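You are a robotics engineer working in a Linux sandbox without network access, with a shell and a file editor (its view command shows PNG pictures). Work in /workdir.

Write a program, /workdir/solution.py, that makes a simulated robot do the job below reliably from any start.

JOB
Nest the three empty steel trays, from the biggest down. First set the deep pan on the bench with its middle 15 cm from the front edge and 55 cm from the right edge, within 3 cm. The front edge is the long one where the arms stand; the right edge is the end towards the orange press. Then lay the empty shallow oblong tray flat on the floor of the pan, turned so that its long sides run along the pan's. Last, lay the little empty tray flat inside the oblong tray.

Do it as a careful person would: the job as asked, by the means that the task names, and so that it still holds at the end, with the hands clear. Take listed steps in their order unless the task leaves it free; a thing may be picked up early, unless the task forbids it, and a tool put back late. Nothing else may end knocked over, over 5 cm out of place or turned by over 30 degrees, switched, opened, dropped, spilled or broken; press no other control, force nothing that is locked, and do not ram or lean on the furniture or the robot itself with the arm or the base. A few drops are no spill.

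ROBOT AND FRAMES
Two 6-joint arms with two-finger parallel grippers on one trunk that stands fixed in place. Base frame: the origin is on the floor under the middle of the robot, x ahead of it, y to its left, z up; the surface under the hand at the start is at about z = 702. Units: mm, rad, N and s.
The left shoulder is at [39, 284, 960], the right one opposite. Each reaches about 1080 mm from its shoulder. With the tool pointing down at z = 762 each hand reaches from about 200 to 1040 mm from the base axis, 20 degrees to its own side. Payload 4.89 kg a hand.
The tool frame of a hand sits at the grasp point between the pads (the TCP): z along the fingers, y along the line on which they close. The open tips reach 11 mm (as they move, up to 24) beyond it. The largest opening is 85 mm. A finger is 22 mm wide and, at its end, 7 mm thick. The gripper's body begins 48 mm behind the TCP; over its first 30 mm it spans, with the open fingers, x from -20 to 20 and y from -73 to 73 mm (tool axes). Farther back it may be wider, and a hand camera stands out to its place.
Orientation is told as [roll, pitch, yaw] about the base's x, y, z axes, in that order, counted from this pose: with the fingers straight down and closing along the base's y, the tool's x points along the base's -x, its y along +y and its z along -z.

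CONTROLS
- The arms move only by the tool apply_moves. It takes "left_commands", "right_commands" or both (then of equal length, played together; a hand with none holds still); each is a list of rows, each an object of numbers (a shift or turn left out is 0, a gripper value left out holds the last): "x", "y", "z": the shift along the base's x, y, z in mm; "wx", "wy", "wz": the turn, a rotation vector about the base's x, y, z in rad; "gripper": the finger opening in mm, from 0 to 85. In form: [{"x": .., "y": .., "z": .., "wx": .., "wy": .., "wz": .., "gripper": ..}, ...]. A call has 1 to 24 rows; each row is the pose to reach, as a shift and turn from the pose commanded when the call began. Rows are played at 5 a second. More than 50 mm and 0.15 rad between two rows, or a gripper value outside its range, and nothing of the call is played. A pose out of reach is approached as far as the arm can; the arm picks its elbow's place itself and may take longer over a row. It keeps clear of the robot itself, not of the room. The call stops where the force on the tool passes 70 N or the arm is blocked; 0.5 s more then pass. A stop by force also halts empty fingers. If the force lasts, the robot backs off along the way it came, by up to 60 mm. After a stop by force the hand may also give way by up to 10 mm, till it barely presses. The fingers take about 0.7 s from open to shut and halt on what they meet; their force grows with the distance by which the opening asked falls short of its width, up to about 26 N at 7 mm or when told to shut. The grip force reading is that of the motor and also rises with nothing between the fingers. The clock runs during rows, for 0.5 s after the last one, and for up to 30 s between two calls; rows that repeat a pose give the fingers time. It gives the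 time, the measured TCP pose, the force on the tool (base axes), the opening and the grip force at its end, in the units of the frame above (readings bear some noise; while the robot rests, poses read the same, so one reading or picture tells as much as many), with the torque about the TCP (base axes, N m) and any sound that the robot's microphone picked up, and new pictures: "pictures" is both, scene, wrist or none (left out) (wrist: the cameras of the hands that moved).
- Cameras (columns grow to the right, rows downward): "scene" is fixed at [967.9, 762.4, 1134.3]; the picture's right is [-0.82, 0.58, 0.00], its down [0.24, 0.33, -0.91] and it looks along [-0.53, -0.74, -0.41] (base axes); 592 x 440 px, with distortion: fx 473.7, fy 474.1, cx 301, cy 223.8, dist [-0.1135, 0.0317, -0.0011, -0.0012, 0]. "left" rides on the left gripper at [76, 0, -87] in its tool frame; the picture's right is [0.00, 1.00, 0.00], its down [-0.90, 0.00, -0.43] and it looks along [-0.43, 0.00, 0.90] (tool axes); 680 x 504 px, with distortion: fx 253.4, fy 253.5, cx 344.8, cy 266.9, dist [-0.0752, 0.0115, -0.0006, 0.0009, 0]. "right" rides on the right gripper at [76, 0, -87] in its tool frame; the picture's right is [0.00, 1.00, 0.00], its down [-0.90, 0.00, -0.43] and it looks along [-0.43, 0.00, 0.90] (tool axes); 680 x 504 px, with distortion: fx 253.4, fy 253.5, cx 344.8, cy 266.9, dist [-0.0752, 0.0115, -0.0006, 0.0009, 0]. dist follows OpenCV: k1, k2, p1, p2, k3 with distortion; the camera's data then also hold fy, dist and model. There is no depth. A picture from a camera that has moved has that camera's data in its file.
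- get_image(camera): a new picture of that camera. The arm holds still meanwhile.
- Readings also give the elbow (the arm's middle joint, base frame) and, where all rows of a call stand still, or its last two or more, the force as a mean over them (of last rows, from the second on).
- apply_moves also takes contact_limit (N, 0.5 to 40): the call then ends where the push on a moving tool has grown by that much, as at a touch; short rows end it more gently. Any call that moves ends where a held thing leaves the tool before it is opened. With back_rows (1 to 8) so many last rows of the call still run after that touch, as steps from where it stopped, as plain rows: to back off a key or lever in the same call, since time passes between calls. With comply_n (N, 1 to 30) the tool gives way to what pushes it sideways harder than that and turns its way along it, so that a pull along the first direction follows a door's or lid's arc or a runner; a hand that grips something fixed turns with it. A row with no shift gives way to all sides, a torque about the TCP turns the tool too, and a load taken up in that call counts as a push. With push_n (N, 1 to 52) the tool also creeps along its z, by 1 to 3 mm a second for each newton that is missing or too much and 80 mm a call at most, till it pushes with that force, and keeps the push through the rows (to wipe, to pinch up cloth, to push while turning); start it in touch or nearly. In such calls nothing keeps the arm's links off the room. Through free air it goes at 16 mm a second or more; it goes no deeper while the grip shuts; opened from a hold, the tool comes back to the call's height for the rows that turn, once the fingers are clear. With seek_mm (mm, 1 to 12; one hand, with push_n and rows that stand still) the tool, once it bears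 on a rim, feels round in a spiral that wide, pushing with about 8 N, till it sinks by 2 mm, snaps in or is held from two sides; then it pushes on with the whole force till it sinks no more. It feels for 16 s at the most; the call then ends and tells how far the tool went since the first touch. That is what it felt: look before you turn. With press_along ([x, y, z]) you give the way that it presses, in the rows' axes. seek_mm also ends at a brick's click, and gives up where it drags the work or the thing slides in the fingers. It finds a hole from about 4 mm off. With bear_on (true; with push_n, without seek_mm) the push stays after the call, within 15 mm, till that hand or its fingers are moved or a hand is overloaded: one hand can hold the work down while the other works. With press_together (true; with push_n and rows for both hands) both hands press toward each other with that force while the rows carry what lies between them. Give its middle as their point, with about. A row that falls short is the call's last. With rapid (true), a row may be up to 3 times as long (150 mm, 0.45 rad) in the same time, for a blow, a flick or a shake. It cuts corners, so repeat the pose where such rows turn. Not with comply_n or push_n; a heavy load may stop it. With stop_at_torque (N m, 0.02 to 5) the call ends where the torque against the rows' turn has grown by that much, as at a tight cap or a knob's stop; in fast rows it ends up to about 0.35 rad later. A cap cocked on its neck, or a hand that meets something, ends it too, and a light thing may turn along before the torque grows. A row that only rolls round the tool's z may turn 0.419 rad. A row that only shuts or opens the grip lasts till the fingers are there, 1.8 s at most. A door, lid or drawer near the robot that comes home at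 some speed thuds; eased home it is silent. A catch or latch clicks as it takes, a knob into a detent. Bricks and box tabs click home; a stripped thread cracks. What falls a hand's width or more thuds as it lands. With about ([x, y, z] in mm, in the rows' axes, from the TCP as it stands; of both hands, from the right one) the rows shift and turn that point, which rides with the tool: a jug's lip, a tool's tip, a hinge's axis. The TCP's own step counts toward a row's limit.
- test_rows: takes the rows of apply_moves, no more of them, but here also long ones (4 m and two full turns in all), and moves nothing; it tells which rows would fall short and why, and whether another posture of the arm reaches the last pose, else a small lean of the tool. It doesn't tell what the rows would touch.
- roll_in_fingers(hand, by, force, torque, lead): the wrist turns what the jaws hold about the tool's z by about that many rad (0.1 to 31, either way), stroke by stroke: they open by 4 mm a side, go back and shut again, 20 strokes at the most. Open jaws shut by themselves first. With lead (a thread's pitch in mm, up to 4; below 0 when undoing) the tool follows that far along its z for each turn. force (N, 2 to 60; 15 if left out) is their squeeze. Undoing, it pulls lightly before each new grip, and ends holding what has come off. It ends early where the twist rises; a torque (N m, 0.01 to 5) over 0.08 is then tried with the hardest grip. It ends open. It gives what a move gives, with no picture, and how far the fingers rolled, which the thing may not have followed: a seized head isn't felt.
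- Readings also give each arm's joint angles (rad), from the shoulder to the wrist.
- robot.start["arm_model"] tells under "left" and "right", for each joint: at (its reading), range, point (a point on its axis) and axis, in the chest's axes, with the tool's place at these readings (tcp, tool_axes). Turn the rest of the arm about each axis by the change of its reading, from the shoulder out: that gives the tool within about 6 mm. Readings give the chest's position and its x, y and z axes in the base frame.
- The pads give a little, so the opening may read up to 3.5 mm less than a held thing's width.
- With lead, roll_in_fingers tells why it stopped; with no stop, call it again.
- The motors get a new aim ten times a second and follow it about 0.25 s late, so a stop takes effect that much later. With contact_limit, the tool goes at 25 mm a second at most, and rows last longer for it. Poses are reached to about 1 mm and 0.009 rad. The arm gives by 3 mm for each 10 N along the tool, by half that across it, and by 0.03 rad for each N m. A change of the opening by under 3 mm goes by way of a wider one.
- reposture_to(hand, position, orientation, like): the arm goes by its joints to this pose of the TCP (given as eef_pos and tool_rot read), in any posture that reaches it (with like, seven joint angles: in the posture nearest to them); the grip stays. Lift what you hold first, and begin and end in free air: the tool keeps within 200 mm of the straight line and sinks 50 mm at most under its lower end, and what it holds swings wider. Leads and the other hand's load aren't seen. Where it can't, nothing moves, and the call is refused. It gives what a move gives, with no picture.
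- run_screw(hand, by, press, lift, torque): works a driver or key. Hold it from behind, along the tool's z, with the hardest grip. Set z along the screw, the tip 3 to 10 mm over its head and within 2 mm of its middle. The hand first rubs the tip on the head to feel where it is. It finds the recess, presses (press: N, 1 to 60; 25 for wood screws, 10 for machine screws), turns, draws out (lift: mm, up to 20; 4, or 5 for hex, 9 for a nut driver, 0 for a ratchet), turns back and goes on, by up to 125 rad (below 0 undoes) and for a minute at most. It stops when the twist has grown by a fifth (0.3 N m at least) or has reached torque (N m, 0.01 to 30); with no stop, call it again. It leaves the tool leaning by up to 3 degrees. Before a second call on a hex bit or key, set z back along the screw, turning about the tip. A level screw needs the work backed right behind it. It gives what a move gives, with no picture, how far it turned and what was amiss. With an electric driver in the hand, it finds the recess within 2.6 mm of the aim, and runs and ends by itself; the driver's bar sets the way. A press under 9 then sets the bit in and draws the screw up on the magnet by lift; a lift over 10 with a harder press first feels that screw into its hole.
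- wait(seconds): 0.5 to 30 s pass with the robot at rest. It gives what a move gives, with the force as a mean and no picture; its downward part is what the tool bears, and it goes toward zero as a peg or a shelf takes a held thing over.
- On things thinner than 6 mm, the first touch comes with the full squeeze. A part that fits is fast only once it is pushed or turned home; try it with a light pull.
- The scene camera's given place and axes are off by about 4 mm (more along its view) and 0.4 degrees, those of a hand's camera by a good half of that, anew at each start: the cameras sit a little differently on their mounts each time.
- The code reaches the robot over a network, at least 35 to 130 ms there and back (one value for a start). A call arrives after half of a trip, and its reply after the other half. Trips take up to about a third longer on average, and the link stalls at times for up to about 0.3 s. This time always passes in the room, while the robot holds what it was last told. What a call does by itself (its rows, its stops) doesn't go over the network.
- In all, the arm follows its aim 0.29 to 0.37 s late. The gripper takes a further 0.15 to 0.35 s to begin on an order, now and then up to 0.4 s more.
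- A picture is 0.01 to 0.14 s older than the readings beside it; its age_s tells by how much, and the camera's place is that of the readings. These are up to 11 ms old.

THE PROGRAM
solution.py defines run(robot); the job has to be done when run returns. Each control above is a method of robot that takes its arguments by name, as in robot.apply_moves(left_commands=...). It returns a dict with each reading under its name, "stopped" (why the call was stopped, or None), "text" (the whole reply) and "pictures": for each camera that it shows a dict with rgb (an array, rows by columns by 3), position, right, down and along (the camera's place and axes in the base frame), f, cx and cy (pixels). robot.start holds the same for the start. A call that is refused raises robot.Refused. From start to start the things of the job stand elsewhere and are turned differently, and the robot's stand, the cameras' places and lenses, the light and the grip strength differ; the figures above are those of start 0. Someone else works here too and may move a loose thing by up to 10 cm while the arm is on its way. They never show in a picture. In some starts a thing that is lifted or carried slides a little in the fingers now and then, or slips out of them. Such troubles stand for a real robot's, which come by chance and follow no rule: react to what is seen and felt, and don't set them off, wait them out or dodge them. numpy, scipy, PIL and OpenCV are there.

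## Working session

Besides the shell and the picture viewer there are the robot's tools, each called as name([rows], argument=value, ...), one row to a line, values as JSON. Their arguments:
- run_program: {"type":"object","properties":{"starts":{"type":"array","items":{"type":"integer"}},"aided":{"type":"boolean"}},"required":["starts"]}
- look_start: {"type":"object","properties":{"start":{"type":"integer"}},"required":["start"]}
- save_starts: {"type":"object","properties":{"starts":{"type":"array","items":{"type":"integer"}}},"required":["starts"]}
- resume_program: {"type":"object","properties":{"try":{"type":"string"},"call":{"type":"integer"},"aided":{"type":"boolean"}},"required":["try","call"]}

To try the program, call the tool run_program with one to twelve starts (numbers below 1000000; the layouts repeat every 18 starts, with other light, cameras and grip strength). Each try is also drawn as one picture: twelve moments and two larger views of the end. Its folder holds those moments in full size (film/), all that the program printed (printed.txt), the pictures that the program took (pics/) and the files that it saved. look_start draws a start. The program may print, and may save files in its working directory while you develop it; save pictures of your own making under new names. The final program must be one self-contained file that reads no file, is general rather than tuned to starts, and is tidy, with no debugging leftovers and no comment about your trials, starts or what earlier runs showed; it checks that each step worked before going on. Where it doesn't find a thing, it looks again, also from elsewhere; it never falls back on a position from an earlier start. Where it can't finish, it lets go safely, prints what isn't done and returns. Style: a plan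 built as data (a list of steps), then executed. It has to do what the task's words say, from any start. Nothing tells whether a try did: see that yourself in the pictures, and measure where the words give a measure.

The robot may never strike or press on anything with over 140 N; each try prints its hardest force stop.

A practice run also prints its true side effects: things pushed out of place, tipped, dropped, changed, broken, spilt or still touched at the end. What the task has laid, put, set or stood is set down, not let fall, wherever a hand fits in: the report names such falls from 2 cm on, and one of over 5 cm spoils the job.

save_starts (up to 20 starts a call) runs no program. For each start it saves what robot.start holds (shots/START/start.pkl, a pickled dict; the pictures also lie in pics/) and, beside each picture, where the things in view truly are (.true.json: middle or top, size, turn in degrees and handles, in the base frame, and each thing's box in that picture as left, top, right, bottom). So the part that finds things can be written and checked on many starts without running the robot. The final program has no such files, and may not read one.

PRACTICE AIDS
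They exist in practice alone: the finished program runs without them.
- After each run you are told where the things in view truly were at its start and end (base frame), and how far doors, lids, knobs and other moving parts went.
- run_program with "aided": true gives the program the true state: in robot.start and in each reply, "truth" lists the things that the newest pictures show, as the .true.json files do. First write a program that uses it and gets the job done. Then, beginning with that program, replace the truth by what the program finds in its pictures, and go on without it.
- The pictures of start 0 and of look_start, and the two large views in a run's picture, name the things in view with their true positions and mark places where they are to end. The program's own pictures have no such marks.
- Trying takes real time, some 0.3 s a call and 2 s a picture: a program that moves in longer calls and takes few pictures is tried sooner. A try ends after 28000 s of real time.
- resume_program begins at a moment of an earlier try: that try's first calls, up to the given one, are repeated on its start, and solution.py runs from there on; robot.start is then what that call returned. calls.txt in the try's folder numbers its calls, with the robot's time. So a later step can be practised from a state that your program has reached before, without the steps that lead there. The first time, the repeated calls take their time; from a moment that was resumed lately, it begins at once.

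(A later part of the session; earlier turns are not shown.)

View /workdir/runs/012_start110/film.png

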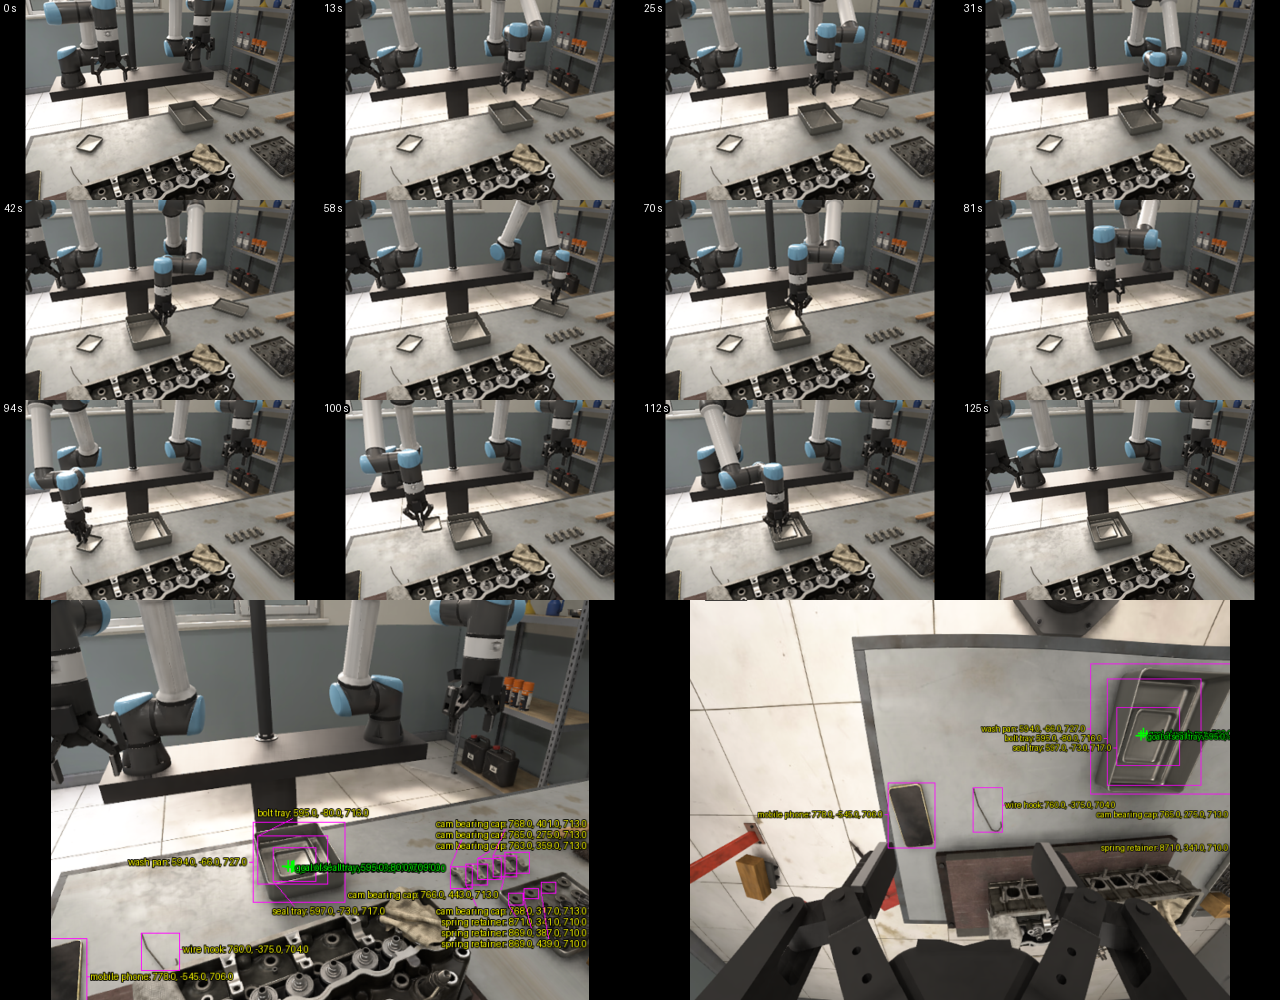

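run_program(starts=[202,203,204,206,207,208,209,210,211,212,213,214])

```text
start 202: the program ran to its end; ended at 156 s after 102 calls; force stops 0; side effects: none; picture: runs/013_start202/film.png
truly, at the start (base frame, mm): wash pan middle [653.0, 204.0, 727.0], turned 180.0 degrees; bare front strip top [670.0, 50.0, 702.0], turned 180.0 degrees; bolt tray middle [633.0, 546.0, 712.0], turned 171.0 degrees; wash pan top [653.0, 204.0, 705.0], turned 180.0 degrees; seal tray middle [685.0, -464.0, 709.0], turned -73.0 degrees; bolt tray top [633.0, 546.0, 705.0], turned 171.0 degrees; cam bearing cap middle [863.0, 309.0, 713.0], turned 179.0 degrees; cam bearing cap middle [867.0, 267.0, 713.0], turned 179.0 degrees; cam bearing cap middle [865.0, 225.0, 713.0], turned 180.0 degrees; cam bearing cap middle [868.0, 351.0, 713.0], turned -179.0 degrees; cam bearing cap middle [866.0, 393.0, 713.0], turned -178.0 degrees; spring retainer middle [970.0, 291.0, 710.0], turned 180.0 degrees; spring retainer middle [969.0, 337.0, 710.0], turned 180.0 degrees; spring retainer middle [969.0, 389.0, 710.0], turned 180.0 degrees; spring retainer middle [969.0, 439.0, 710.0], turned 180.0 degrees; spring retainer middle [1010.0, 290.0, 710.0], turned 180.0 degrees
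truly, at the end (base frame, mm): wash pan middle [685.0, -122.0, 727.0], turned 180.0 degrees; bare front strip top [670.0, 50.0, 702.0], turned 180.0 degrees; bolt tray middle [684.0, -130.0, 716.0], turned 179.0 degrees; wash pan top [685.0, -122.0, 705.0], turned 180.0 degrees; seal tray middle [684.0, -122.0, 717.0], turned 1.0 degrees; bolt tray top [684.0, -130.0, 709.0], turned 179.0 degrees; cam bearing cap middle [863.0, 309.0, 713.0], turned 179.0 degrees; cam bearing cap middle [868.0, 351.0, 713.0], turned -179.0 degrees; cam bearing cap middle [866.0, 393.0, 713.0], turned -178.0 degrees; cam bearing cap middle [867.0, 267.0, 713.0], turned 179.0 degrees; cam bearing cap middle [865.0, 225.0, 713.0], turned 180.0 degrees; wire hook middle [860.0, -425.0, 704.0], turned -155.0 degrees; mobile phone middle [878.0, -595.0, 706.0], turned -172.0 degrees; spring retainer middle [969.0, 337.0, 710.0], turned 180.0 degrees; spring retainer middle [970.0, 291.0, 710.0], turned 180.0 degrees
truly, parts that move: second valve guide slides from 0 (shut) to 1 (open) mm: 0 at the start, 0 to 0 on the way, 0 at the end
Step: set the deep pan at its place on the bench
Step: lay the oblong tray flat in the pan
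Setback: the oblong tray has slid in the fingers
Step: lay the oblong tray flat in the pan
Step: lay the little tray flat in the oblong tray
Done: the three trays are nested at the pan's place.

start 203: the program ran to its end; ended at 203 s after 145 calls; force stops 0; side effects: none; picture: runs/013_start203/film.png
truly, at the start (base frame, mm): wash pan middle [516.0, 126.0, 727.0], turned -180.0 degrees; bare front strip top [570.0, 0.0, 702.0], turned -180.0 degrees; bolt tray middle [606.0, 356.0, 712.0], turned -2.0 degrees; wash pan top [516.0, 126.0, 705.0], turned -180.0 degrees; seal tray middle [494.0, -534.0, 709.0], turned -115.0 degrees; bolt tray top [606.0, 356.0, 705.0], turned -2.0 degrees; cam bearing cap middle [763.0, 259.0, 713.0], turned 179.0 degrees; cam bearing cap middle [767.0, 217.0, 713.0], turned 179.0 degrees; cam bearing cap middle [765.0, 175.0, 713.0], turned 180.0 degrees; cam bearing cap middle [768.0, 301.0, 713.0], turned -179.0 degrees; cam bearing cap middle [765.0, 343.0, 713.0], turned -178.0 degrees; wire hook middle [760.0, -475.0, 704.0], turned -155.0 degrees; spring retainer middle [870.0, 242.0, 710.0], turned -180.0 degrees; spring retainer middle [868.0, 288.0, 710.0], turned -180.0 degrees; spring retainer middle [868.0, 340.0, 710.0], turned -180.0 degrees; spring retainer middle [910.0, 241.0, 710.0], turned -180.0 degrees
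truly, at the end (base frame, mm): wash pan middle [586.0, -171.0, 727.0], turned 180.0 degrees; bare front strip top [570.0, 0.0, 702.0], turned -180.0 degrees; bolt tray middle [584.0, -180.0, 716.0], turned -1.0 degrees; wash pan top [586.0, -171.0, 705.0], turned 180.0 degrees; seal tray middle [584.0, -175.0, 717.0], turned 179.0 degrees; bolt tray top [584.0, -180.0, 709.0], turned -1.0 degrees; cam bearing cap middle [765.0, 343.0, 713.0], turned -178.0 degrees; cam bearing cap middle [768.0, 301.0, 713.0], turned -179.0 degrees; cam bearing cap middle [763.0, 259.0, 713.0], turned 179.0 degrees; wire hook middle [760.0, -475.0, 704.0], turned -155.0 degrees; cam bearing cap middle [767.0, 217.0, 713.0], turned 179.0 degrees; cam bearing cap middle [765.0, 175.0, 713.0], turned 180.0 degrees; spring retainer middle [868.0, 340.0, 710.0], turned -180.0 degrees; spring retainer middle [868.0, 288.0, 710.0], turned -180.0 degrees; spring retainer middle [869.0, 389.0, 710.0], turned -180.0 degrees; spring retainer middle [870.0, 242.0, 710.0], turned -180.0 degrees
truly, parts that move: seventh valve guide slides from 0 (shut) to 1 (open) mm: 0 at the start, 0 to 0 on the way, 0 at the end; sixth valve guide slides from 0 (shut) to 1 (open) mm: 0 at the start, 0 to 0 on the way, 0 at the end; fifth valve guide slides from 0 (shut) to 1 (open) mm: 0 at the start, 0 to 0 on the way, 0 at the end
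Step: set the deep pan at its place on the bench
Step: lay the oblong tray flat in the pan
Setback: the oblong tray slipped out of the fingers
Step: lay the oblong tray flat in the pan
Setback: the oblong tray slipped out of the fingers
Step: lay the oblong tray flat in the pan
Setback: the oblong tray has slid in the fingers
Step: lay the oblong tray flat in the pan
Step: lay the little tray flat in the oblong tray
Done: the three trays are nested at the pan's place.

start 204: the program ran to its end; ended at 123 s after 78 calls; force stops 0; side effects: none; picture: runs/013_start204/film.png
truly, at the start (base frame, mm): wash pan middle [574.0, 163.0, 727.0], turned 180.0 degrees; bare front strip top [620.0, 0.0, 702.0], turned 180.0 degrees; bolt tray middle [604.0, 513.0, 712.0], turned -119.0 degrees; wash pan top [574.0, 163.0, 705.0], turned 180.0 degrees; seal tray middle [658.0, -348.0, 709.0], turned -25.0 degrees; bolt tray top [604.0, 513.0, 705.0], turned -119.0 degrees; cam bearing cap middle [816.0, 343.0, 713.0], turned -178.0 degrees; cam bearing cap middle [818.0, 301.0, 713.0], turned -179.0 degrees; wire hook middle [810.0, -475.0, 704.0], turned -155.0 degrees; cam bearing cap middle [813.0, 259.0, 713.0], turned 179.0 degrees; cam bearing cap middle [817.0, 217.0, 713.0], turned 179.0 degrees; cam bearing cap middle [815.0, 175.0, 713.0], turned 180.0 degrees; spring retainer middle [919.0, 339.0, 710.0], turned 180.0 degrees; spring retainer middle [919.0, 287.0, 710.0], turned 180.0 degrees; fifth valve guide middle [1048.0, -265.0, 839.0], slid to 0.0 (shut 0.0, open 1.0); sixth valve guide middle [1053.0, -314.0, 839.0], slid to 0.0 (shut 0.0, open 1.0)
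truly, at the end (base frame, mm): wash pan middle [637.0, -168.0, 727.0], turned 179.0 degrees; bare front strip top [620.0, 0.0, 702.0], turned 180.0 degrees; bolt tray middle [635.0, -180.0, 716.0], turned 179.0 degrees; wash pan top [637.0, -168.0, 705.0], turned 179.0 degrees; seal tray middle [635.0, -173.0, 717.0], turned -1.0 degrees; bolt tray top [635.0, -180.0, 709.0], turned 179.0 degrees; cam bearing cap middle [816.0, 343.0, 713.0], turned -178.0 degrees; cam bearing cap middle [818.0, 301.0, 713.0], turned -179.0 degrees; cam bearing cap middle [813.0, 259.0, 713.0], turned 179.0 degrees; wire hook middle [810.0, -475.0, 704.0], turned -155.0 degrees; cam bearing cap middle [817.0, 217.0, 713.0], turned 179.0 degrees; cam bearing cap middle [815.0, 175.0, 713.0], turned 180.0 degrees; spring retainer middle [919.0, 339.0, 710.0], turned 180.0 degrees; spring retainer middle [919.0, 287.0, 710.0], turned 180.0 degrees; spring retainer middle [919.0, 389.0, 710.0], turned 180.0 degrees; wire brush middle [780.0, 625.0, 722.0], turned -90.0 degrees
truly, parts that move: fifth valve guide slides from 0 (shut) to 1 (open) mm: 0 at the start, 0 to 0 on the way, 0 at the end; sixth valve guide slides from 0 (shut) to 1 (open) mm: 0 at the start, 0 to 0 on the way, 0 at the end; fourth valve guide slides from 0 (shut) to 1 (open) mm: 0 at the start, 0 to 0 on the way, 0 at the end; third valve guide slides from 0 (shut) to 1 (open) mm: 0 at the start, 0 to 0 on the way, 0 at the end
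Step: set the deep pan at its place on the bench
Step: lay the oblong tray flat in the pan
Step: lay the little tray flat in the oblong tray
Done: the three trays are nested at the pan's place.

start 206: the program ran to its end; ended at 117 s after 78 calls; force stops 0; side effects: none; picture: runs/013_start206/film.png
truly, at the start (base frame, mm): wash pan middle [550.0, 142.0, 727.0], turned 180.0 degrees; bare front strip top [570.0, 50.0, 702.0], turned 180.0 degrees; bolt tray middle [564.0, 464.0, 712.0], turned -107.0 degrees; wash pan top [550.0, 142.0, 705.0], turned 180.0 degrees; seal tray middle [541.0, -523.0, 709.0], turned -77.0 degrees; bolt tray top [564.0, 464.0, 705.0], turned -107.0 degrees; cam bearing cap middle [768.0, 351.0, 713.0], turned -179.0 degrees; cam bearing cap middle [763.0, 309.0, 713.0], turned 179.0 degrees; wire hook middle [760.0, -425.0, 704.0], turned -155.0 degrees; cam bearing cap middle [766.0, 393.0, 713.0], turned -178.0 degrees; cam bearing cap middle [767.0, 267.0, 713.0], turned 179.0 degrees; cam bearing cap middle [765.0, 225.0, 713.0], turned 180.0 degrees; spring retainer middle [869.0, 337.0, 710.0], turned 180.0 degrees; spring retainer middle [869.0, 389.0, 710.0], turned 180.0 degrees; spring retainer middle [870.0, 291.0, 710.0], turned 180.0 degrees; spring retainer middle [869.0, 439.0, 710.0], turned 180.0 degrees
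truly, at the end (base frame, mm): wash pan middle [595.0, -121.0, 727.0], turned 179.0 degrees; bare front strip top [570.0, 50.0, 702.0], turned 180.0 degrees; bolt tray middle [594.0, -132.0, 716.0], turned 179.0 degrees; wash pan top [595.0, -121.0, 705.0], turned 179.0 degrees; seal tray middle [594.0, -124.0, 717.0], turned -1.0 degrees; bolt tray top [594.0, -132.0, 709.0], turned 179.0 degrees; cam bearing cap middle [763.0, 309.0, 713.0], turned 179.0 degrees; cam bearing cap middle [768.0, 351.0, 713.0], turned -179.0 degrees; cam bearing cap middle [766.0, 393.0, 713.0], turned -178.0 degrees; cam bearing cap middle [767.0, 267.0, 713.0], turned 179.0 degrees; wire hook middle [760.0, -425.0, 704.0], turned -155.0 degrees; cam bearing cap middle [765.0, 225.0, 713.0], turned 180.0 degrees; mobile phone middle [778.0, -595.0, 706.0], turned -172.0 degrees; spring retainer middle [869.0, 337.0, 710.0], turned 180.0 degrees; spring retainer middle [870.0, 291.0, 710.0], turned 180.0 degrees; spring retainer middle [869.0, 389.0, 710.0], turned 180.0 degrees
truly, parts that move: seventh valve guide slides from 0 (shut) to 1 (open) mm: 0 at the start, 0 to 0 on the way, 0 at the end; sixth valve guide slides from 0 (shut) to 1 (open) mm: 0 at the start, 0 to 0 on the way, 0 at the end; fifth valve guide slides from 0 (shut) to 1 (open) mm: 0 at the start, 0 to 0 on the way, 0 at the end
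Step: set the deep pan at its place on the bench
Step: lay the oblong tray flat in the pan
Step: lay the little tray flat in the oblong tray
Done: the three trays are nested at the pan's place.

start 207: the program ran to its end; ended at 138 s after 87 calls; force stops 0; side effects: none; picture: runs/013_start207/film.png
truly, at the start (base frame, mm): wash pan middle [618.0, 129.0, 727.0], turned -180.0 degrees; bare front strip top [620.0, 50.0, 702.0], turned -180.0 degrees; bolt tray middle [553.0, 374.0, 712.0], turned -80.0 degrees; wash pan top [618.0, 129.0, 705.0], turned -180.0 degrees; seal tray middle [632.0, -509.0, 709.0], turned 121.0 degrees; bolt tray top [553.0, 374.0, 705.0], turned -80.0 degrees; cam bearing cap middle [815.0, 225.0, 713.0], turned 180.0 degrees; cam bearing cap middle [817.0, 267.0, 713.0], turned 179.0 degrees; cam bearing cap middle [813.0, 309.0, 713.0], turned 179.0 degrees; cam bearing cap middle [818.0, 351.0, 713.0], turned -179.0 degrees; cam bearing cap middle [815.0, 393.0, 713.0], turned -178.0 degrees; spring retainer middle [920.0, 292.0, 710.0], turned -180.0 degrees; spring retainer middle [918.0, 338.0, 710.0], turned -180.0 degrees; spring retainer middle [960.0, 291.0, 710.0], turned -180.0 degrees; spring retainer middle [918.0, 390.0, 710.0], turned -180.0 degrees; spring retainer middle [959.0, 340.0, 710.0], turned -180.0 degrees
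truly, at the end (base frame, mm): wash pan middle [640.0, -121.0, 727.0], turned 180.0 degrees; bare front strip top [620.0, 50.0, 702.0], turned -180.0 degrees; bolt tray middle [640.0, -128.0, 716.0], turned 0.0 degrees; wash pan top [640.0, -121.0, 705.0], turned 180.0 degrees; seal tray middle [641.0, -121.0, 717.0], turned 180.0 degrees; bolt tray top [640.0, -128.0, 709.0], turned 0.0 degrees; cam bearing cap middle [813.0, 309.0, 713.0], turned 179.0 degrees; cam bearing cap middle [818.0, 351.0, 713.0], turned -179.0 degrees; cam bearing cap middle [815.0, 393.0, 713.0], turned -178.0 degrees; cam bearing cap middle [817.0, 267.0, 713.0], turned 179.0 degrees; wire hook middle [810.0, -425.0, 704.0], turned -155.0 degrees; cam bearing cap middle [815.0, 225.0, 713.0], turned 180.0 degrees; mobile phone middle [828.0, -595.0, 706.0], turned -172.0 degrees; spring retainer middle [918.0, 338.0, 710.0], turned -180.0 degrees; spring retainer middle [920.0, 292.0, 710.0], turned -180.0 degrees; spring retainer middle [918.0, 390.0, 710.0], turned -180.0 degrees
truly, parts that move: second valve guide slides from 0 (shut) to 1 (open) mm: 0 at the start, 0 to 0 on the way, 0 at the end; third valve guide slides from 0 (shut) to 1 (open) mm: 0 at the start, 0 to 0 on the way, 0 at the end; fourth valve guide slides from 0 (shut) to 1 (open) mm: 0 at the start, 0 to 0 on the way, 0 at the end; fifth valve guide slides from 0 (shut) to 1 (open) mm: 0 at the start, 0 to 0 on the way, 0 at the end; sixth valve guide slides from 0 (shut) to 1 (open) mm: 0 at the start, 0 to 0 on the way, 0 at the end
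Step: set the deep pan at its place on the bench
Step: lay the oblong tray flat in the pan
Setback: the oblong tray has been moved
Step: lay the oblong tray flat in the pan
Step: lay the little tray flat in the oblong tray
Done: the three trays are nested at the pan's place.

start 208: the program ran to its end; ended at 140 s after 88 calls; force stops 0; side effects: none; picture: runs/013_start208/film.png
truly, at the start (base frame, mm): wash pan middle [789.0, 163.0, 727.0], turned 180.0 degrees; bare front strip top [670.0, 100.0, 702.0], turned 180.0 degrees; bolt tray middle [702.0, 445.0, 712.0], turned -44.0 degrees; wash pan top [789.0, 163.0, 705.0], turned 180.0 degrees; seal tray middle [731.0, -355.0, 709.0], turned 159.0 degrees; bolt tray top [702.0, 445.0, 705.0], turned -44.0 degrees; cam bearing cap middle [868.0, 317.0, 713.0], turned 179.0 degrees; cam bearing cap middle [863.0, 359.0, 713.0], turned 179.0 degrees; cam bearing cap middle [865.0, 275.0, 713.0], turned 180.0 degrees; cam bearing cap middle [868.0, 401.0, 713.0], turned -179.0 degrees; cam bearing cap middle [866.0, 443.0, 713.0], turned -178.0 degrees; spring retainer middle [971.0, 341.0, 710.0], turned 180.0 degrees; spring retainer middle [969.0, 387.0, 710.0], turned 180.0 degrees; spring retainer middle [969.0, 439.0, 710.0], turned 180.0 degrees; spring retainer middle [1010.0, 340.0, 710.0], turned 180.0 degrees
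truly, at the end (base frame, mm): wash pan middle [688.0, -71.0, 727.0], turned 180.0 degrees; bare front strip top [670.0, 100.0, 702.0], turned 180.0 degrees; bolt tray middle [689.0, -79.0, 716.0], turned -1.0 degrees; wash pan top [688.0, -71.0, 705.0], turned 180.0 degrees; seal tray middle [690.0, -73.0, 717.0], turned 179.0 degrees; bolt tray top [689.0, -79.0, 709.0], turned -1.0 degrees; cam bearing cap middle [863.0, 359.0, 713.0], turned 179.0 degrees; cam bearing cap middle [868.0, 317.0, 713.0], turned 179.0 degrees; cam bearing cap middle [865.0, 275.0, 713.0], turned 180.0 degrees; cam bearing cap middle [868.0, 401.0, 713.0], turned -179.0 degrees; cam bearing cap middle [866.0, 443.0, 713.0], turned -178.0 degrees; wire hook middle [860.0, -375.0, 704.0], turned -155.0 degrees; mobile phone middle [878.0, -545.0, 706.0], turned -172.0 degrees; spring retainer middle [971.0, 341.0, 710.0], turned 180.0 degrees
truly, parts that move: second valve guide slides from 0 (shut) to 1 (open) mm: 0 at the start, 0 to 0 on the way, 0 at the end; third valve guide slides from 0 (shut) to 1 (open) mm: 0 at the start, 0 to 0 on the way, 0 at the end; fourth valve guide slides from 0 (shut) to 1 (open) mm: 0 at the start, 0 to 0 on the way, 0 at the end; fifth valve guide slides from 0 (shut) to 1 (open) mm: 0 at the start, 0 to 0 on the way, 0 at the end
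Step: set the deep pan at its place on the bench
Step: lay the oblong tray flat in the pan
Setback: the oblong tray has been moved
Step: lay the oblong tray flat in the pan
Step: lay the little tray flat in the oblong tray
Done: the three trays are nested at the pan's place.

start 209: the program ran to its end; ended at 154 s after 98 calls; force stops 0; side effects: none; picture: runs/013_start209/film.png
truly, at the start (base frame, mm): wash pan middle [708.0, 210.0, 727.0], turned 180.0 degrees; bare front strip top [670.0, 100.0, 702.0], turned 180.0 degrees; bolt tray middle [693.0, 439.0, 712.0], turned -73.0 degrees; wash pan top [708.0, 210.0, 705.0], turned 180.0 degrees; seal tray middle [600.0, -479.0, 709.0], turned 10.0 degrees; bolt tray top [693.0, 439.0, 705.0], turned -73.0 degrees; cam bearing cap middle [865.0, 275.0, 713.0], turned 180.0 degrees; cam bearing cap middle [868.0, 317.0, 713.0], turned 179.0 degrees; cam bearing cap middle [863.0, 359.0, 713.0], turned 179.0 degrees; cam bearing cap middle [868.0, 401.0, 713.0], turned -179.0 degrees; cam bearing cap middle [866.0, 443.0, 713.0], turned -178.0 degrees; spring retainer middle [971.0, 341.0, 710.0], turned 180.0 degrees; spring retainer middle [969.0, 387.0, 710.0], turned 180.0 degrees; spring retainer middle [1010.0, 340.0, 710.0], turned 180.0 degrees; spring retainer middle [969.0, 439.0, 710.0], turned 180.0 degrees; wire hook middle [860.0, -375.0, 704.0], turned -155.0 degrees
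truly, at the end (base frame, mm): wash pan middle [693.0, -74.0, 727.0], turned 180.0 degrees; bare front strip top [670.0, 100.0, 702.0], turned 180.0 degrees; bolt tray middle [694.0, -80.0, 716.0], turned -1.0 degrees; wash pan top [693.0, -74.0, 705.0], turned 180.0 degrees; seal tray middle [695.0, -71.0, 717.0], turned -1.0 degrees; bolt tray top [694.0, -80.0, 709.0], turned -1.0 degrees; cam bearing cap middle [863.0, 359.0, 713.0], turned 179.0 degrees; cam bearing cap middle [868.0, 317.0, 713.0], turned 179.0 degrees; cam bearing cap middle [865.0, 275.0, 713.0], turned 180.0 degrees; cam bearing cap middle [868.0, 401.0, 713.0], turned -179.0 degrees; cam bearing cap middle [866.0, 443.0, 713.0], turned -178.0 degrees; wire hook middle [860.0, -375.0, 704.0], turned -155.0 degrees; mobile phone middle [878.0, -545.0, 706.0], turned -172.0 degrees; spring retainer middle [971.0, 341.0, 710.0], turned 180.0 degrees; spring retainer middle [969.0, 387.0, 710.0], turned 180.0 degrees
truly, parts that move: second valve guide slides from 0 (shut) to 1 (open) mm: 0 at the start, 0 to 0 on the way, 0 at the end; third valve guide slides from 0 (shut) to 1 (open) mm: 0 at the start, 0 to 0 on the way, 0 at the end; fourth valve guide slides from 0 (shut) to 1 (open) mm: 0 at the start, 0 to 0 on the way, 0 at the end; fifth valve guide slides from 0 (shut) to 1 (open) mm: 0 at the start, 0 to 0 on the way, 0 at the end; sixth valve guide slides from 0 (shut) to 1 (open) mm: 0 at the start, 0 to 0 on the way, 0 at the end; seventh valve guide slides from 0 (shut) to 1 (open) mm: 0 at the start, 0 to 0 on the way, 0 at the end
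Step: set the deep pan at its place on the bench
Step: lay the oblong tray flat in the pan
Step: lay the little tray flat in the oblong tray
Setback: the little tray slipped out of the fingers
Step: lay the little tray flat in the oblong tray
Done: the three trays are nested at the pan's place.

start 210: the program ran to its end; ended at 173 s after 120 calls; force stops 0; side effects: none; picture: runs/013_start210/film.png
truly, at the start (base frame, mm): wash pan middle [570.0, 143.0, 727.0], turned 180.0 degrees; bare front strip top [570.0, 50.0, 702.0], turned 180.0 degrees; bolt tray middle [584.0, 427.0, 712.0], turned 25.0 degrees; wash pan top [570.0, 143.0, 705.0], turned 180.0 degrees; seal tray middle [533.0, -507.0, 709.0], turned 72.0 degrees; bolt tray top [584.0, 427.0, 705.0], turned 25.0 degrees; cam bearing cap middle [767.0, 267.0, 713.0], turned 179.0 degrees; cam bearing cap middle [763.0, 309.0, 713.0], turned 179.0 degrees; cam bearing cap middle [765.0, 225.0, 713.0], turned 180.0 degrees; cam bearing cap middle [768.0, 351.0, 713.0], turned -179.0 degrees; wire hook middle [760.0, -425.0, 704.0], turned -155.0 degrees; cam bearing cap middle [766.0, 393.0, 713.0], turned -178.0 degrees; fifth valve guide middle [998.0, -215.0, 839.0], slid to 0.0 (shut 0.0, open 1.0); fourth valve guide middle [993.0, -167.0, 839.0], slid to 0.0 (shut 0.0, open 1.0); sixth valve guide middle [1003.0, -264.0, 839.0], slid to 0.0 (shut 0.0, open 1.0); third valve guide middle [987.0, -118.0, 839.0], slid to 0.0 (shut 0.0, open 1.0)
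truly, at the end (base frame, mm): wash pan middle [586.0, -122.0, 727.0], turned 180.0 degrees; bare front strip top [570.0, 50.0, 702.0], turned 180.0 degrees; bolt tray middle [585.0, -128.0, 716.0], turned 0.0 degrees; wash pan top [586.0, -122.0, 705.0], turned 180.0 degrees; seal tray middle [582.0, -120.0, 717.0], turned -1.0 degrees; bolt tray top [585.0, -128.0, 709.0], turned 0.0 degrees; cam bearing cap middle [763.0, 309.0, 713.0], turned 179.0 degrees; cam bearing cap middle [768.0, 351.0, 713.0], turned -179.0 degrees; cam bearing cap middle [766.0, 393.0, 713.0], turned -178.0 degrees; cam bearing cap middle [767.0, 267.0, 713.0], turned 179.0 degrees; wire hook middle [760.0, -425.0, 704.0], turned -155.0 degrees; cam bearing cap middle [765.0, 225.0, 713.0], turned 180.0 degrees; spring retainer middle [869.0, 337.0, 710.0], turned 180.0 degrees; mobile phone middle [778.0, -595.0, 706.0], turned -172.0 degrees; spring retainer middle [870.0, 291.0, 710.0], turned 180.0 degrees; spring retainer middle [869.0, 389.0, 710.0], turned 180.0 degrees
truly, parts that move: fifth valve guide slides from 0 (shut) to 1 (open) mm: 0 at the start, 0 to 0 on the way, 0 at the end; fourth valve guide slides from 0 (shut) to 1 (open) mm: 0 at the start, 0 to 0 on the way, 0 at the end; sixth valve guide slides from 0 (shut) to 1 (open) mm: 0 at the start, 0 to 0 on the way, 0 at the end; third valve guide slides from 0 (shut) to 1 (open) mm: 0 at the start, 0 to 0 on the way, 0 at the end; seventh valve guide slides from 0 (shut) to 1 (open) mm: 0 at the start, 0 to 0 on the way, 0 at the end
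Step: set the deep pan at its place on the bench
Step: lay the oblong tray flat in the pan
Setback: the oblong tray slipped out of the fingers
Step: lay the oblong tray flat in the pan
Step: lay the little tray flat in the oblong tray
Setback: the little tray slipped out of the fingers
Step: lay the little tray flat in the oblong tray
Done: the three trays are nested at the pan's place.

start 211: the program ran to its end; ended at 134 s after 91 calls; force stops 0; side effects: none; picture: runs/013_start211/film.png
truly, at the start (base frame, mm): wash pan middle [631.0, 112.0, 727.0], turned 180.0 degrees; bare front strip top [570.0, 50.0, 702.0], turned 180.0 degrees; bolt tray middle [546.0, 506.0, 712.0], turned 5.0 degrees; wash pan top [631.0, 112.0, 705.0], turned 180.0 degrees; seal tray middle [535.0, -392.0, 709.0], turned -133.0 degrees; bolt tray top [546.0, 506.0, 705.0], turned 5.0 degrees; cam bearing cap middle [765.0, 225.0, 713.0], turned 180.0 degrees; cam bearing cap middle [767.0, 267.0, 713.0], turned 179.0 degrees; cam bearing cap middle [763.0, 309.0, 713.0], turned 179.0 degrees; cam bearing cap middle [768.0, 351.0, 713.0], turned -179.0 degrees; cam bearing cap middle [766.0, 393.0, 713.0], turned -178.0 degrees; spring retainer middle [870.0, 291.0, 710.0], turned 180.0 degrees; spring retainer middle [869.0, 337.0, 710.0], turned 180.0 degrees; spring retainer middle [910.0, 290.0, 710.0], turned 180.0 degrees; spring retainer middle [869.0, 389.0, 710.0], turned 180.0 degrees; spring retainer middle [910.0, 340.0, 710.0], turned 180.0 degrees
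truly, at the end (base frame, mm): wash pan middle [595.0, -123.0, 727.0], turned 180.0 degrees; bare front strip top [570.0, 50.0, 702.0], turned 180.0 degrees; bolt tray middle [593.0, -129.0, 716.0], turned 0.0 degrees; wash pan top [595.0, -123.0, 705.0], turned 180.0 degrees; seal tray middle [594.0, -122.0, 717.0], turned 180.0 degrees; bolt tray top [593.0, -129.0, 709.0], turned 0.0 degrees; cam bearing cap middle [763.0, 309.0, 713.0], turned 179.0 degrees; cam bearing cap middle [768.0, 351.0, 713.0], turned -179.0 degrees; cam bearing cap middle [766.0, 393.0, 713.0], turned -178.0 degrees; cam bearing cap middle [767.0, 267.0, 713.0], turned 179.0 degrees; wire hook middle [760.0, -425.0, 704.0], turned -155.0 degrees; cam bearing cap middle [765.0, 225.0, 713.0], turned 180.0 degrees; spring retainer middle [869.0, 337.0, 710.0], turned 180.0 degrees; mobile phone middle [778.0, -595.0, 706.0], turned -172.0 degrees; spring retainer middle [870.0, 291.0, 710.0], turned 180.0 degrees; spring retainer middle [869.0, 389.0, 710.0], turned 180.0 degrees
truly, parts that move: third valve guide slides from 0 (shut) to 1 (open) mm: 0 at the start, 0 to 0 on the way, 0 at the end; seventh valve guide slides from 0 (shut) to 1 (open) mm: 0 at the start, 0 to 0 on the way, 0 at the end; sixth valve guide slides from 0 (shut) to 1 (open) mm: 0 at the start, 0 to 0 on the way, 0 at the end
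Step: set the deep pan at its place on the bench
Step: lay the oblong tray flat in the pan
Step: lay the little tray flat in the oblong tray
Setback: the little tray has been moved
Step: lay the little tray flat in the oblong tray
Done: the three trays are nested at the pan's place.

start 212: the program ran to its end; ended at 172 s after 116 calls; force stops 0; side effects: none; picture: runs/013_start212/film.png
truly, at the start (base frame, mm): wash pan middle [624.0, 166.0, 727.0], turned 180.0 degrees; bare front strip top [620.0, 50.0, 702.0], turned 180.0 degrees; bolt tray middle [587.0, 434.0, 712.0], turned -59.0 degrees; wash pan top [624.0, 166.0, 705.0], turned 180.0 degrees; seal tray middle [658.0, -466.0, 709.0], turned -133.0 degrees; bolt tray top [587.0, 434.0, 705.0], turned -59.0 degrees; cam bearing cap middle [815.0, 225.0, 713.0], turned 180.0 degrees; cam bearing cap middle [817.0, 267.0, 713.0], turned 179.0 degrees; cam bearing cap middle [813.0, 309.0, 713.0], turned 179.0 degrees; cam bearing cap middle [818.0, 351.0, 713.0], turned -179.0 degrees; cam bearing cap middle [816.0, 393.0, 713.0], turned -178.0 degrees
truly, at the end (base frame, mm): wash pan middle [637.0, -119.0, 727.0], turned -180.0 degrees; bare front strip top [620.0, 50.0, 702.0], turned 180.0 degrees; bolt tray middle [637.0, -126.0, 716.0], turned 0.0 degrees; wash pan top [637.0, -119.0, 705.0], turned -180.0 degrees; seal tray middle [638.0, -117.0, 717.0], turned 179.0 degrees; bolt tray top [637.0, -126.0, 709.0], turned 0.0 degrees; cam bearing cap middle [813.0, 309.0, 713.0], turned 179.0 degrees; cam bearing cap middle [818.0, 351.0, 713.0], turned -179.0 degrees; cam bearing cap middle [816.0, 393.0, 713.0], turned -178.0 degrees; cam bearing cap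 middle [817.0, 267.0, 713.0], turned 179.0 degrees; wire hook middle [810.0, -425.0, 704.0], turned -155.0 degrees; cam bearing cap middle [815.0, 225.0, 713.0], turned 180.0 degrees; mobile phone middle [828.0, -595.0, 706.0], turned -172.0 degrees; spring retainer middle [919.0, 337.0, 710.0], turned 180.0 degrees; spring retainer middle [920.0, 291.0, 710.0], turned 180.0 degrees; spring retainer middle [919.0, 389.0, 710.0], turned 180.0 degrees
truly, parts that move: third valve guide slides from 0 (shut) to 1 (open) mm: 0 at the start, 0 to 0 on the way, 0 at the end; fourth valve guide slides from 0 (shut) to 1 (open) mm: 0 at the start, 0 to 0 on the way, 0 at the end; fifth valve guide slides from 0 (shut) to 1 (open) mm: 0 at the start, 0 to 0 on the way, 0 at the end; sixth valve guide slides from 0 (shut) to 1 (open) mm: 0 at the start, 0 to 0 on the way, 0 at the end; seventh valve guide slides from 0 (shut) to 1 (open) mm: 0 at the start, 0 to 0 on the way, 0 at the end
Step: set the deep pan at its place on the bench
Step: lay the oblong tray flat in the pan
Setback: the oblong tray has slid in the fingers
Step: lay the oblong tray flat in the pan
Step: lay the little tray flat in the oblong tray
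Setback: the little tray has been moved
Step: lay the little tray flat in the oblong tray
Done: the three trays are nested at the pan's place.

start 213: the program ran to its end; ended at 197 s after 131 calls; force stops 0; side effects: none; picture: runs/013_start213/film.png
truly, at the start (base frame, mm): wash pan middle [794.0, 68.0, 727.0], turned 180.0 degrees; bare front strip top [670.0, 0.0, 702.0], turned 180.0 degrees; bolt tray middle [624.0, 402.0, 712.0], turned -72.0 degrees; wash pan top [794.0, 68.0, 705.0], turned 180.0 degrees; seal tray middle [699.0, -464.0, 709.0], turned 63.0 degrees; bolt tray top [624.0, 402.0, 705.0], turned -72.0 degrees; cam bearing cap middle [863.0, 259.0, 713.0], turned 179.0 degrees; cam bearing cap middle [868.0, 301.0, 713.0], turned -179.0 degrees; cam bearing cap middle [867.0, 217.0, 713.0], turned 179.0 degrees; wire hook middle [860.0, -475.0, 704.0], turned -155.0 degrees; cam bearing cap middle [866.0, 343.0, 713.0], turned -178.0 degrees; cam bearing cap middle [865.0, 175.0, 713.0], turned 180.0 degrees
truly, at the end (base frame, mm): wash pan middle [689.0, -168.0, 727.0], turned 180.0 degrees; bare front strip top [670.0, 0.0, 702.0], turned 180.0 degrees; bolt tray middle [690.0, -174.0, 716.0], turned 0.0 degrees; wash pan top [689.0, -168.0, 705.0], turned 180.0 degrees; seal tray middle [691.0, -165.0, 717.0], turned -1.0 degrees; bolt tray top [690.0, -174.0, 709.0], turned 0.0 degrees; cam bearing cap middle [866.0, 343.0, 713.0], turned -178.0 degrees; cam bearing cap middle [868.0, 301.0, 713.0], turned -179.0 degrees; cam bearing cap middle [863.0, 259.0, 713.0], turned 179.0 degrees; wire hook middle [860.0, -475.0, 704.0], turned -155.0 degrees; cam bearing cap middle [867.0, 217.0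, 713.0], turned 179.0 degrees; cam bearing cap middle [865.0, 175.0, 713.0], turned 180.0 degrees; wire brush middle [830.0, 625.0, 722.0], turned -90.0 degrees; mobile phone middle [878.0, -645.0, 706.0], turned -172.0 degrees; spring retainer middle [969.0, 339.0, 710.0], turned 180.0 degrees
truly, parts that move: first valve guide slides from 0 (shut) to 1 (open) mm: 0 at the start, 0 to 0 on the way, 0 at the end; second valve guide slides from 0 (shut) to 1 (open) mm: 0 at the start, 0 to 0 on the way, 0 at the end; third valve guide slides from 0 (shut) to 1 (open) mm: 0 at the start, 0 to 0 on the way, 0 at the end; fourth valve guide slides from 0 (shut) to 1 (open) mm: 0 at the start, 0 to 0 on the way, 0 at the end; fifth valve guide slides from 0 (shut) to 1 (open) mm: 0 at the start, 0 to 0 on the way, 0 at the end
Step: set the deep pan at its place on the bench
Setback: the deep pan slipped out of the fingers
Step: set the deep pan at its place on the bench
Step: lay the oblong tray flat in the pan
Step: lay the little tray flat in the oblong tray
Setback: the little tray slipped out of the fingers
Step: lay the little tray flat in the oblong tray
Setback: the little tray slipped out of the fingers
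Step: lay the little tray flat in the oblong tray
Done: the three trays are nested at the pan's place.

start 214: the program ran to its end; ended at 123 s after 79 calls; force stops 0; side effects: none; picture: runs/013_start214/film.png
truly, at the start (base frame, mm): wash pan middle [637.0, 203.0, 727.0], turned 180.0 degrees; bare front strip top [620.0, 0.0, 702.0], turned 180.0 degrees; bolt tray middle [549.0, 515.0, 712.0], turned -89.0 degrees; wash pan top [637.0, 203.0, 705.0], turned 180.0 degrees; seal tray middle [651.0, -447.0, 709.0], turned 56.0 degrees; bolt tray top [549.0, 515.0, 705.0], turned -89.0 degrees; cam bearing cap middle [813.0, 259.0, 713.0], turned 179.0 degrees; cam bearing cap middle [818.0, 301.0, 713.0], turned -179.0 degrees; cam bearing cap middle [816.0, 343.0, 713.0], turned -178.0 degrees; cam bearing cap middle [817.0, 217.0, 713.0], turned 179.0 degrees; cam bearing cap middle [815.0, 175.0, 713.0], turned 180.0 degrees; spring retainer middle [919.0, 287.0, 710.0], turned 180.0 degrees; spring retainer middle [919.0, 339.0, 710.0], turned 180.0 degrees; spring retainer middle [920.0, 241.0, 710.0], turned 180.0 degrees; spring retainer middle [919.0, 389.0, 710.0], turned 180.0 degrees; spring retainer middle [960.0, 290.0, 710.0], turned 180.0 degrees
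truly, at the end (base frame, mm): wash pan middle [637.0, -175.0, 727.0], turned -179.0 degrees; bare front strip top [620.0, 0.0, 702.0], turned 180.0 degrees; bolt tray middle [637.0, -182.0, 716.0], turned 0.0 degrees; wash pan top [637.0, -175.0, 705.0], turned -179.0 degrees; seal tray middle [636.0, -174.0, 717.0], turned 0.0 degrees; bolt tray top [637.0, -182.0, 709.0], turned 0.0 degrees; cam bearing cap middle [816.0, 343.0, 713.0], turned -178.0 degrees; cam bearing cap middle [818.0, 301.0, 713.0], turned -179.0 degrees; cam bearing cap middle [813.0, 259.0, 713.0], turned 179.0 degrees; wire hook middle [810.0, -475.0, 704.0], turned -155.0 degrees; cam bearing cap middle [817.0, 217.0, 713.0], turned 179.0 degrees; cam bearing cap middle [815.0, 175.0, 713.0], turned 180.0 degrees; spring retainer middle [919.0, 339.0, 710.0], turned 180.0 degrees; spring retainer middle [919.0, 287.0, 710.0], turned 180.0 degrees; spring retainer middle [919.0, 389.0, 710.0], turned 180.0 degrees; wire brush middle [780.0, 625.0, 722.0], turned -90.0 degrees
truly, parts that move: fourth valve guide slides from 0 (shut) to 1 (open) mm: 0 at the start, 0 to 0 on the way, 0 at the end; fifth valve guide slides from 0 (shut) to 1 (open) mm: 0 at the start, 0 to 0 on the way, 0 at the end; sixth valve guide slides from 0 (shut) to 1 (open) mm: 0 at the start, 0 to 0 on the way, 0 at the end
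Step: set the deep pan at its place on the bench
Step: lay the oblong tray flat in the pan
Step: lay the little tray flat in the oblong tray
Done: the three trays are nested at the pan's place.
```

```bash
cd /workdir && ls runs/013_start213 && head -c 1500 runs/013_start213/calls.txt; grep -n -i "left the\|leaves\|slip\|thud" runs/013_start*/calls.txt | cut -c1-260 | head -30
```

```text
calls.txt
film
film.png
pics
printed.txt
solution.py
1 1.3 s apply_moves
2 3.0 s apply_moves
3 3.1 s get_image
4 4.7 s apply_moves
5 4.8 s get_image
6 6.5 s apply_moves
7 6.6 s get_image
8 9.1 s apply_moves
9 9.2 s get_image
10 14.7 s apply_moves
11 14.8 s get_image
12 15.7 s get_image
13 16.5 s test_rows
14 18.4 s apply_moves
15 19.5 s apply_moves
16 19.6 s get_image
17 21.2 s apply_moves
18 22.1 s apply_moves
19 24.5 s apply_moves
20 25.4 s apply_moves
21 26.6 s apply_moves
22 28.1 s apply_moves
23 29.4 s apply_moves
24 30.6 s apply_moves
25 32.5 s apply_moves
26 32.6 s get_image
27 34.5 s apply_moves
28 34.6 s get_image
29 35.5 s test_rows
30 37.4 s apply_moves
31 38.5 s apply_moves
32 38.5 s get_image
33 40.0 s apply_moves
34 42.4 s apply_moves
35 43.9 s apply_moves
36 45.2 s apply_moves
37 46.8 s apply_moves
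38 50.1 s apply_moves
39 52.2 s apply_moves
40 54.6 s apply_moves
41 56.1 s apply_moves
42 57.6 s apply_moves
43 58.6 s apply_moves
44 60.5 s apply_moves
45 60.6 s get_image
46 65.4 s apply_moves
47 65.5 s get_image
48 66.2 s test_rows
49 68.9 s apply_moves
50 70.1 s apply_moves
51 70.2 s get_image
52 71.9 s apply_moves
53 73.9 s apply_moves
54 75.4 s apply_moves
55 75.5 s get_image
56 77.2 s apply_moves
57 80.9 s apply_moves
58 81.0 s get_image
59 82.7 s apply_moves
60 85.0 s apply_moves
61 85.1 s get_image
62 86.3 s apply_moves
63 88.8 s apply_moves
64 91.1 s apply_moves
65 92.5 s apply_moves
66 94.2 s apply_moves
67 95.3 s apply_moves
68 96.9 s apply_moves
69 97.0 s get_image
70 102.1 s apply_moves
71 103.8 s apply_
```

View /workdir/runs/013_start213/film.png

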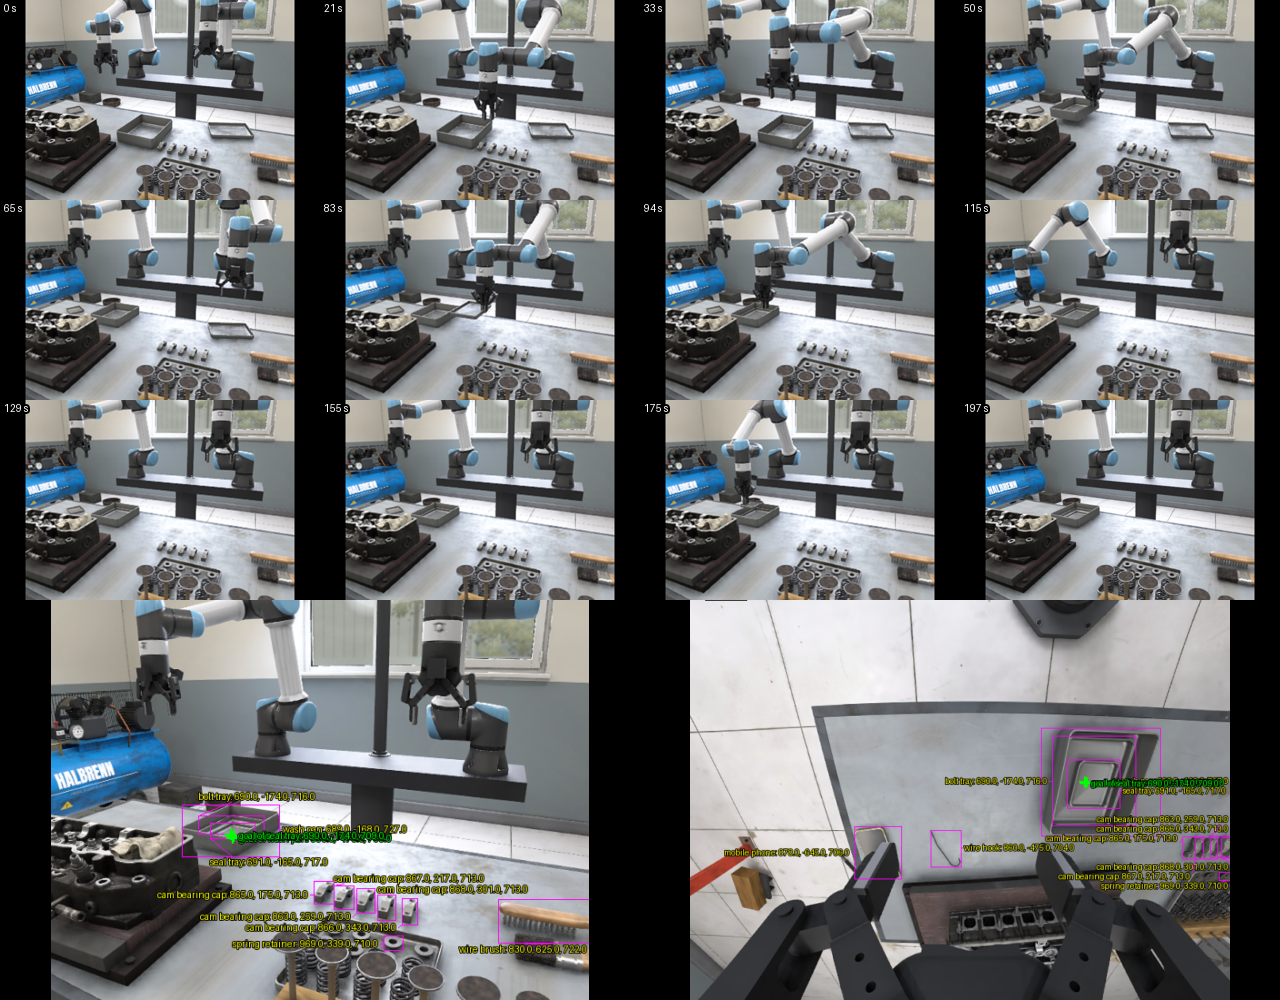

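```bash
cd /workdir && cp solution.py final_v1.py && cat inj_drop.py; cat src/z_dev.py; ls runs
```

```text
ROUNDS=30
_lay=Job.lay_inside
_drops={OBLONG:[(0,110),(0,60)],LITTLE:[(0,-120),(0,-85),(0,-65),(0,-45),(10,-30),(55,0)]}
def lay(self,step):
    arm,tray=self.carried
    if not _drops[tray]: return _lay(self,step)
    d=_drops[tray].pop(0); pan=self.poses[PAN]
    self.carry(height=HIGH,step=15)
    self.carry(pan[:2]+d,yaw=self.square_to(pan[5]))
    arm.set_opening(20); self.carried=None; self.poses[tray]=flat_pose(tray,pan[:2]+d,0)
    raise Setback(f'INJECTED drop {tray.name} {d}')
Job.lay_inside=lay


# ================= DEV =================
import pickle, time, traceback, builtins, sys as _sys
_log=open('log.txt','w')
def L(*a): builtins.print(*a,file=_log,flush=True)
def print(*a): L('##',*a); builtins.print(*[str(x)[:90] for x in a])
np.set_printoptions(precision=1,suppress=True,linewidth=200)
def fp(p): return None if p is None else f"[{p[0]:.1f} {p[1]:.1f} {p[2]:.1f} r{np.degrees(p[3]):.1f} p{np.degrees(p[4]):.1f} y{np.degrees(half_turn(p[5])):.1f}]"
class Proxy:
    def __init__(s,r): s.r=r; s.start=r.start; s.Refused=r.Refused; s.last=dict(r.start); s.n=0; s.truth={}; s.hook=None; s.calls=0
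    def __getattr__(s,name):
        def call(**kw):
            rep=getattr(s.r,name)(**kw); s.calls+=1
            who=[]; f=_sys._getframe(1)
            while f and len(who)<4:
                if f.f_code.co_name not in('play','move','shift','look','call','w','<genexpr>','<listcomp>','__exit__','_w','run','_run','perform'): who.append(f.f_code.co_name)
                f=f.f_back
            if name=='test_rows': L('   test',rep['text'][:200].replace('\n',' ')); return rep
            s.last={**s.last,**rep}
            if name=='apply_moves':
                h='left' if 'left_commands' in kw else 'right'
                L(f"  {s.calls} t{rep['time_s']}",'<'.join(who[:2]),h[0],rep[h+'_eef_pos'],rep[h+'_tool_rot'],'Fz',rep[h+'_contact_force'][2],'w',rep[h+'_grip_width'],(rep['stopped'] or '')[:75],*[l for l in rep['text'].split('\n') if not l.startswith(('left','right','chest','time','stopped'))])
            if rep.get('pictures'):
                s.n+=1; pickle.dump(dict(s.last),open(f"r{s.n:03d}_{'-'.join(who[:3])}.pkl",'wb')); L(f'  pic {s.n}')
            for t in rep.get('truth',[]) or []:
                if 'centre' in t and t['name'] in('wash pan','bolt tray','seal tray'):
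                    k=(t['centre'],t['yaw'],t['tilt'])
                    if s.truth.get(t['name'])!=k: L('      TRUE',t['name'],t['centre'],'y',round(np.degrees(half_turn(np.radians(t['yaw'])))),'tilt',t['tilt'],t['foot_top_z'])
                    s.truth[t['name']]=k
            return rep
        return call
def _wrap(name,show):
    f=globals()[name]
    def w(*a,**k):
        t=time.time(); r=f(*a,**k); m=show(r,*a)
        if m and _sys._getframe(1).f_code.co_name not in('fit_flat','fit_askew','<listcomp>','look_at_held'): L('    >',name,_sys._getframe(1).f_code.co_name,m,f'{time.time()-t:.1f}s')
        return r
    globals()[name]=w
_wrap('fit_flat',lambda r,v,t,*a: f"{t.name} "+' '.join(f'{s:.2f}{fp(p)}' for s,p in r[:2]))
_wrap('fit_askew',lambda r,v,t,*a: f"{t.name} {r[0]:.2f}{fp(r[1])}")
_wrap('refine',lambda r,v,t,*a: f"{t.name} {r[0]:.2f}{fp(r[1])}")
_wrap('weakest_side',lambda r,v,t,*a: f"{t.name} {r:.2f}")
_wrap('bench_corner',lambda r,*a: f"{r}")
_wrap('rank_grips',lambda r,*a: f"{len(r)} {r[:1]}")
_lah=Job.look_at_held
def _w(self):
    v=_lah(self); L('    > held',fp(self.held_pose()),'drop %.1f'%(self.in_hand[0][2]-self.first_depth)); return v
Job.look_at_held=_w
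_run=run
def run(robot):
    try: _run(Proxy(robot))
    except Exception: L(traceback.format_exc()); raise
002_start0
003_start1
003_start2
003_start3
003_start4
004_start7
006_start5
007_start10
007_start15
007_start4
007_start6
008_start4
009_start11
010_start24
011_start12
011_start13
011_start14
011_start16
011_start8
011_start9
012_start108
012_start109
012_start110
012_start111
012_start115
012_start125
013_start202
013_start203
013_start204
013_start206
013_start207
013_start208
013_start209
013_start210
013_start211
013_start212
013_start213
013_start214
```

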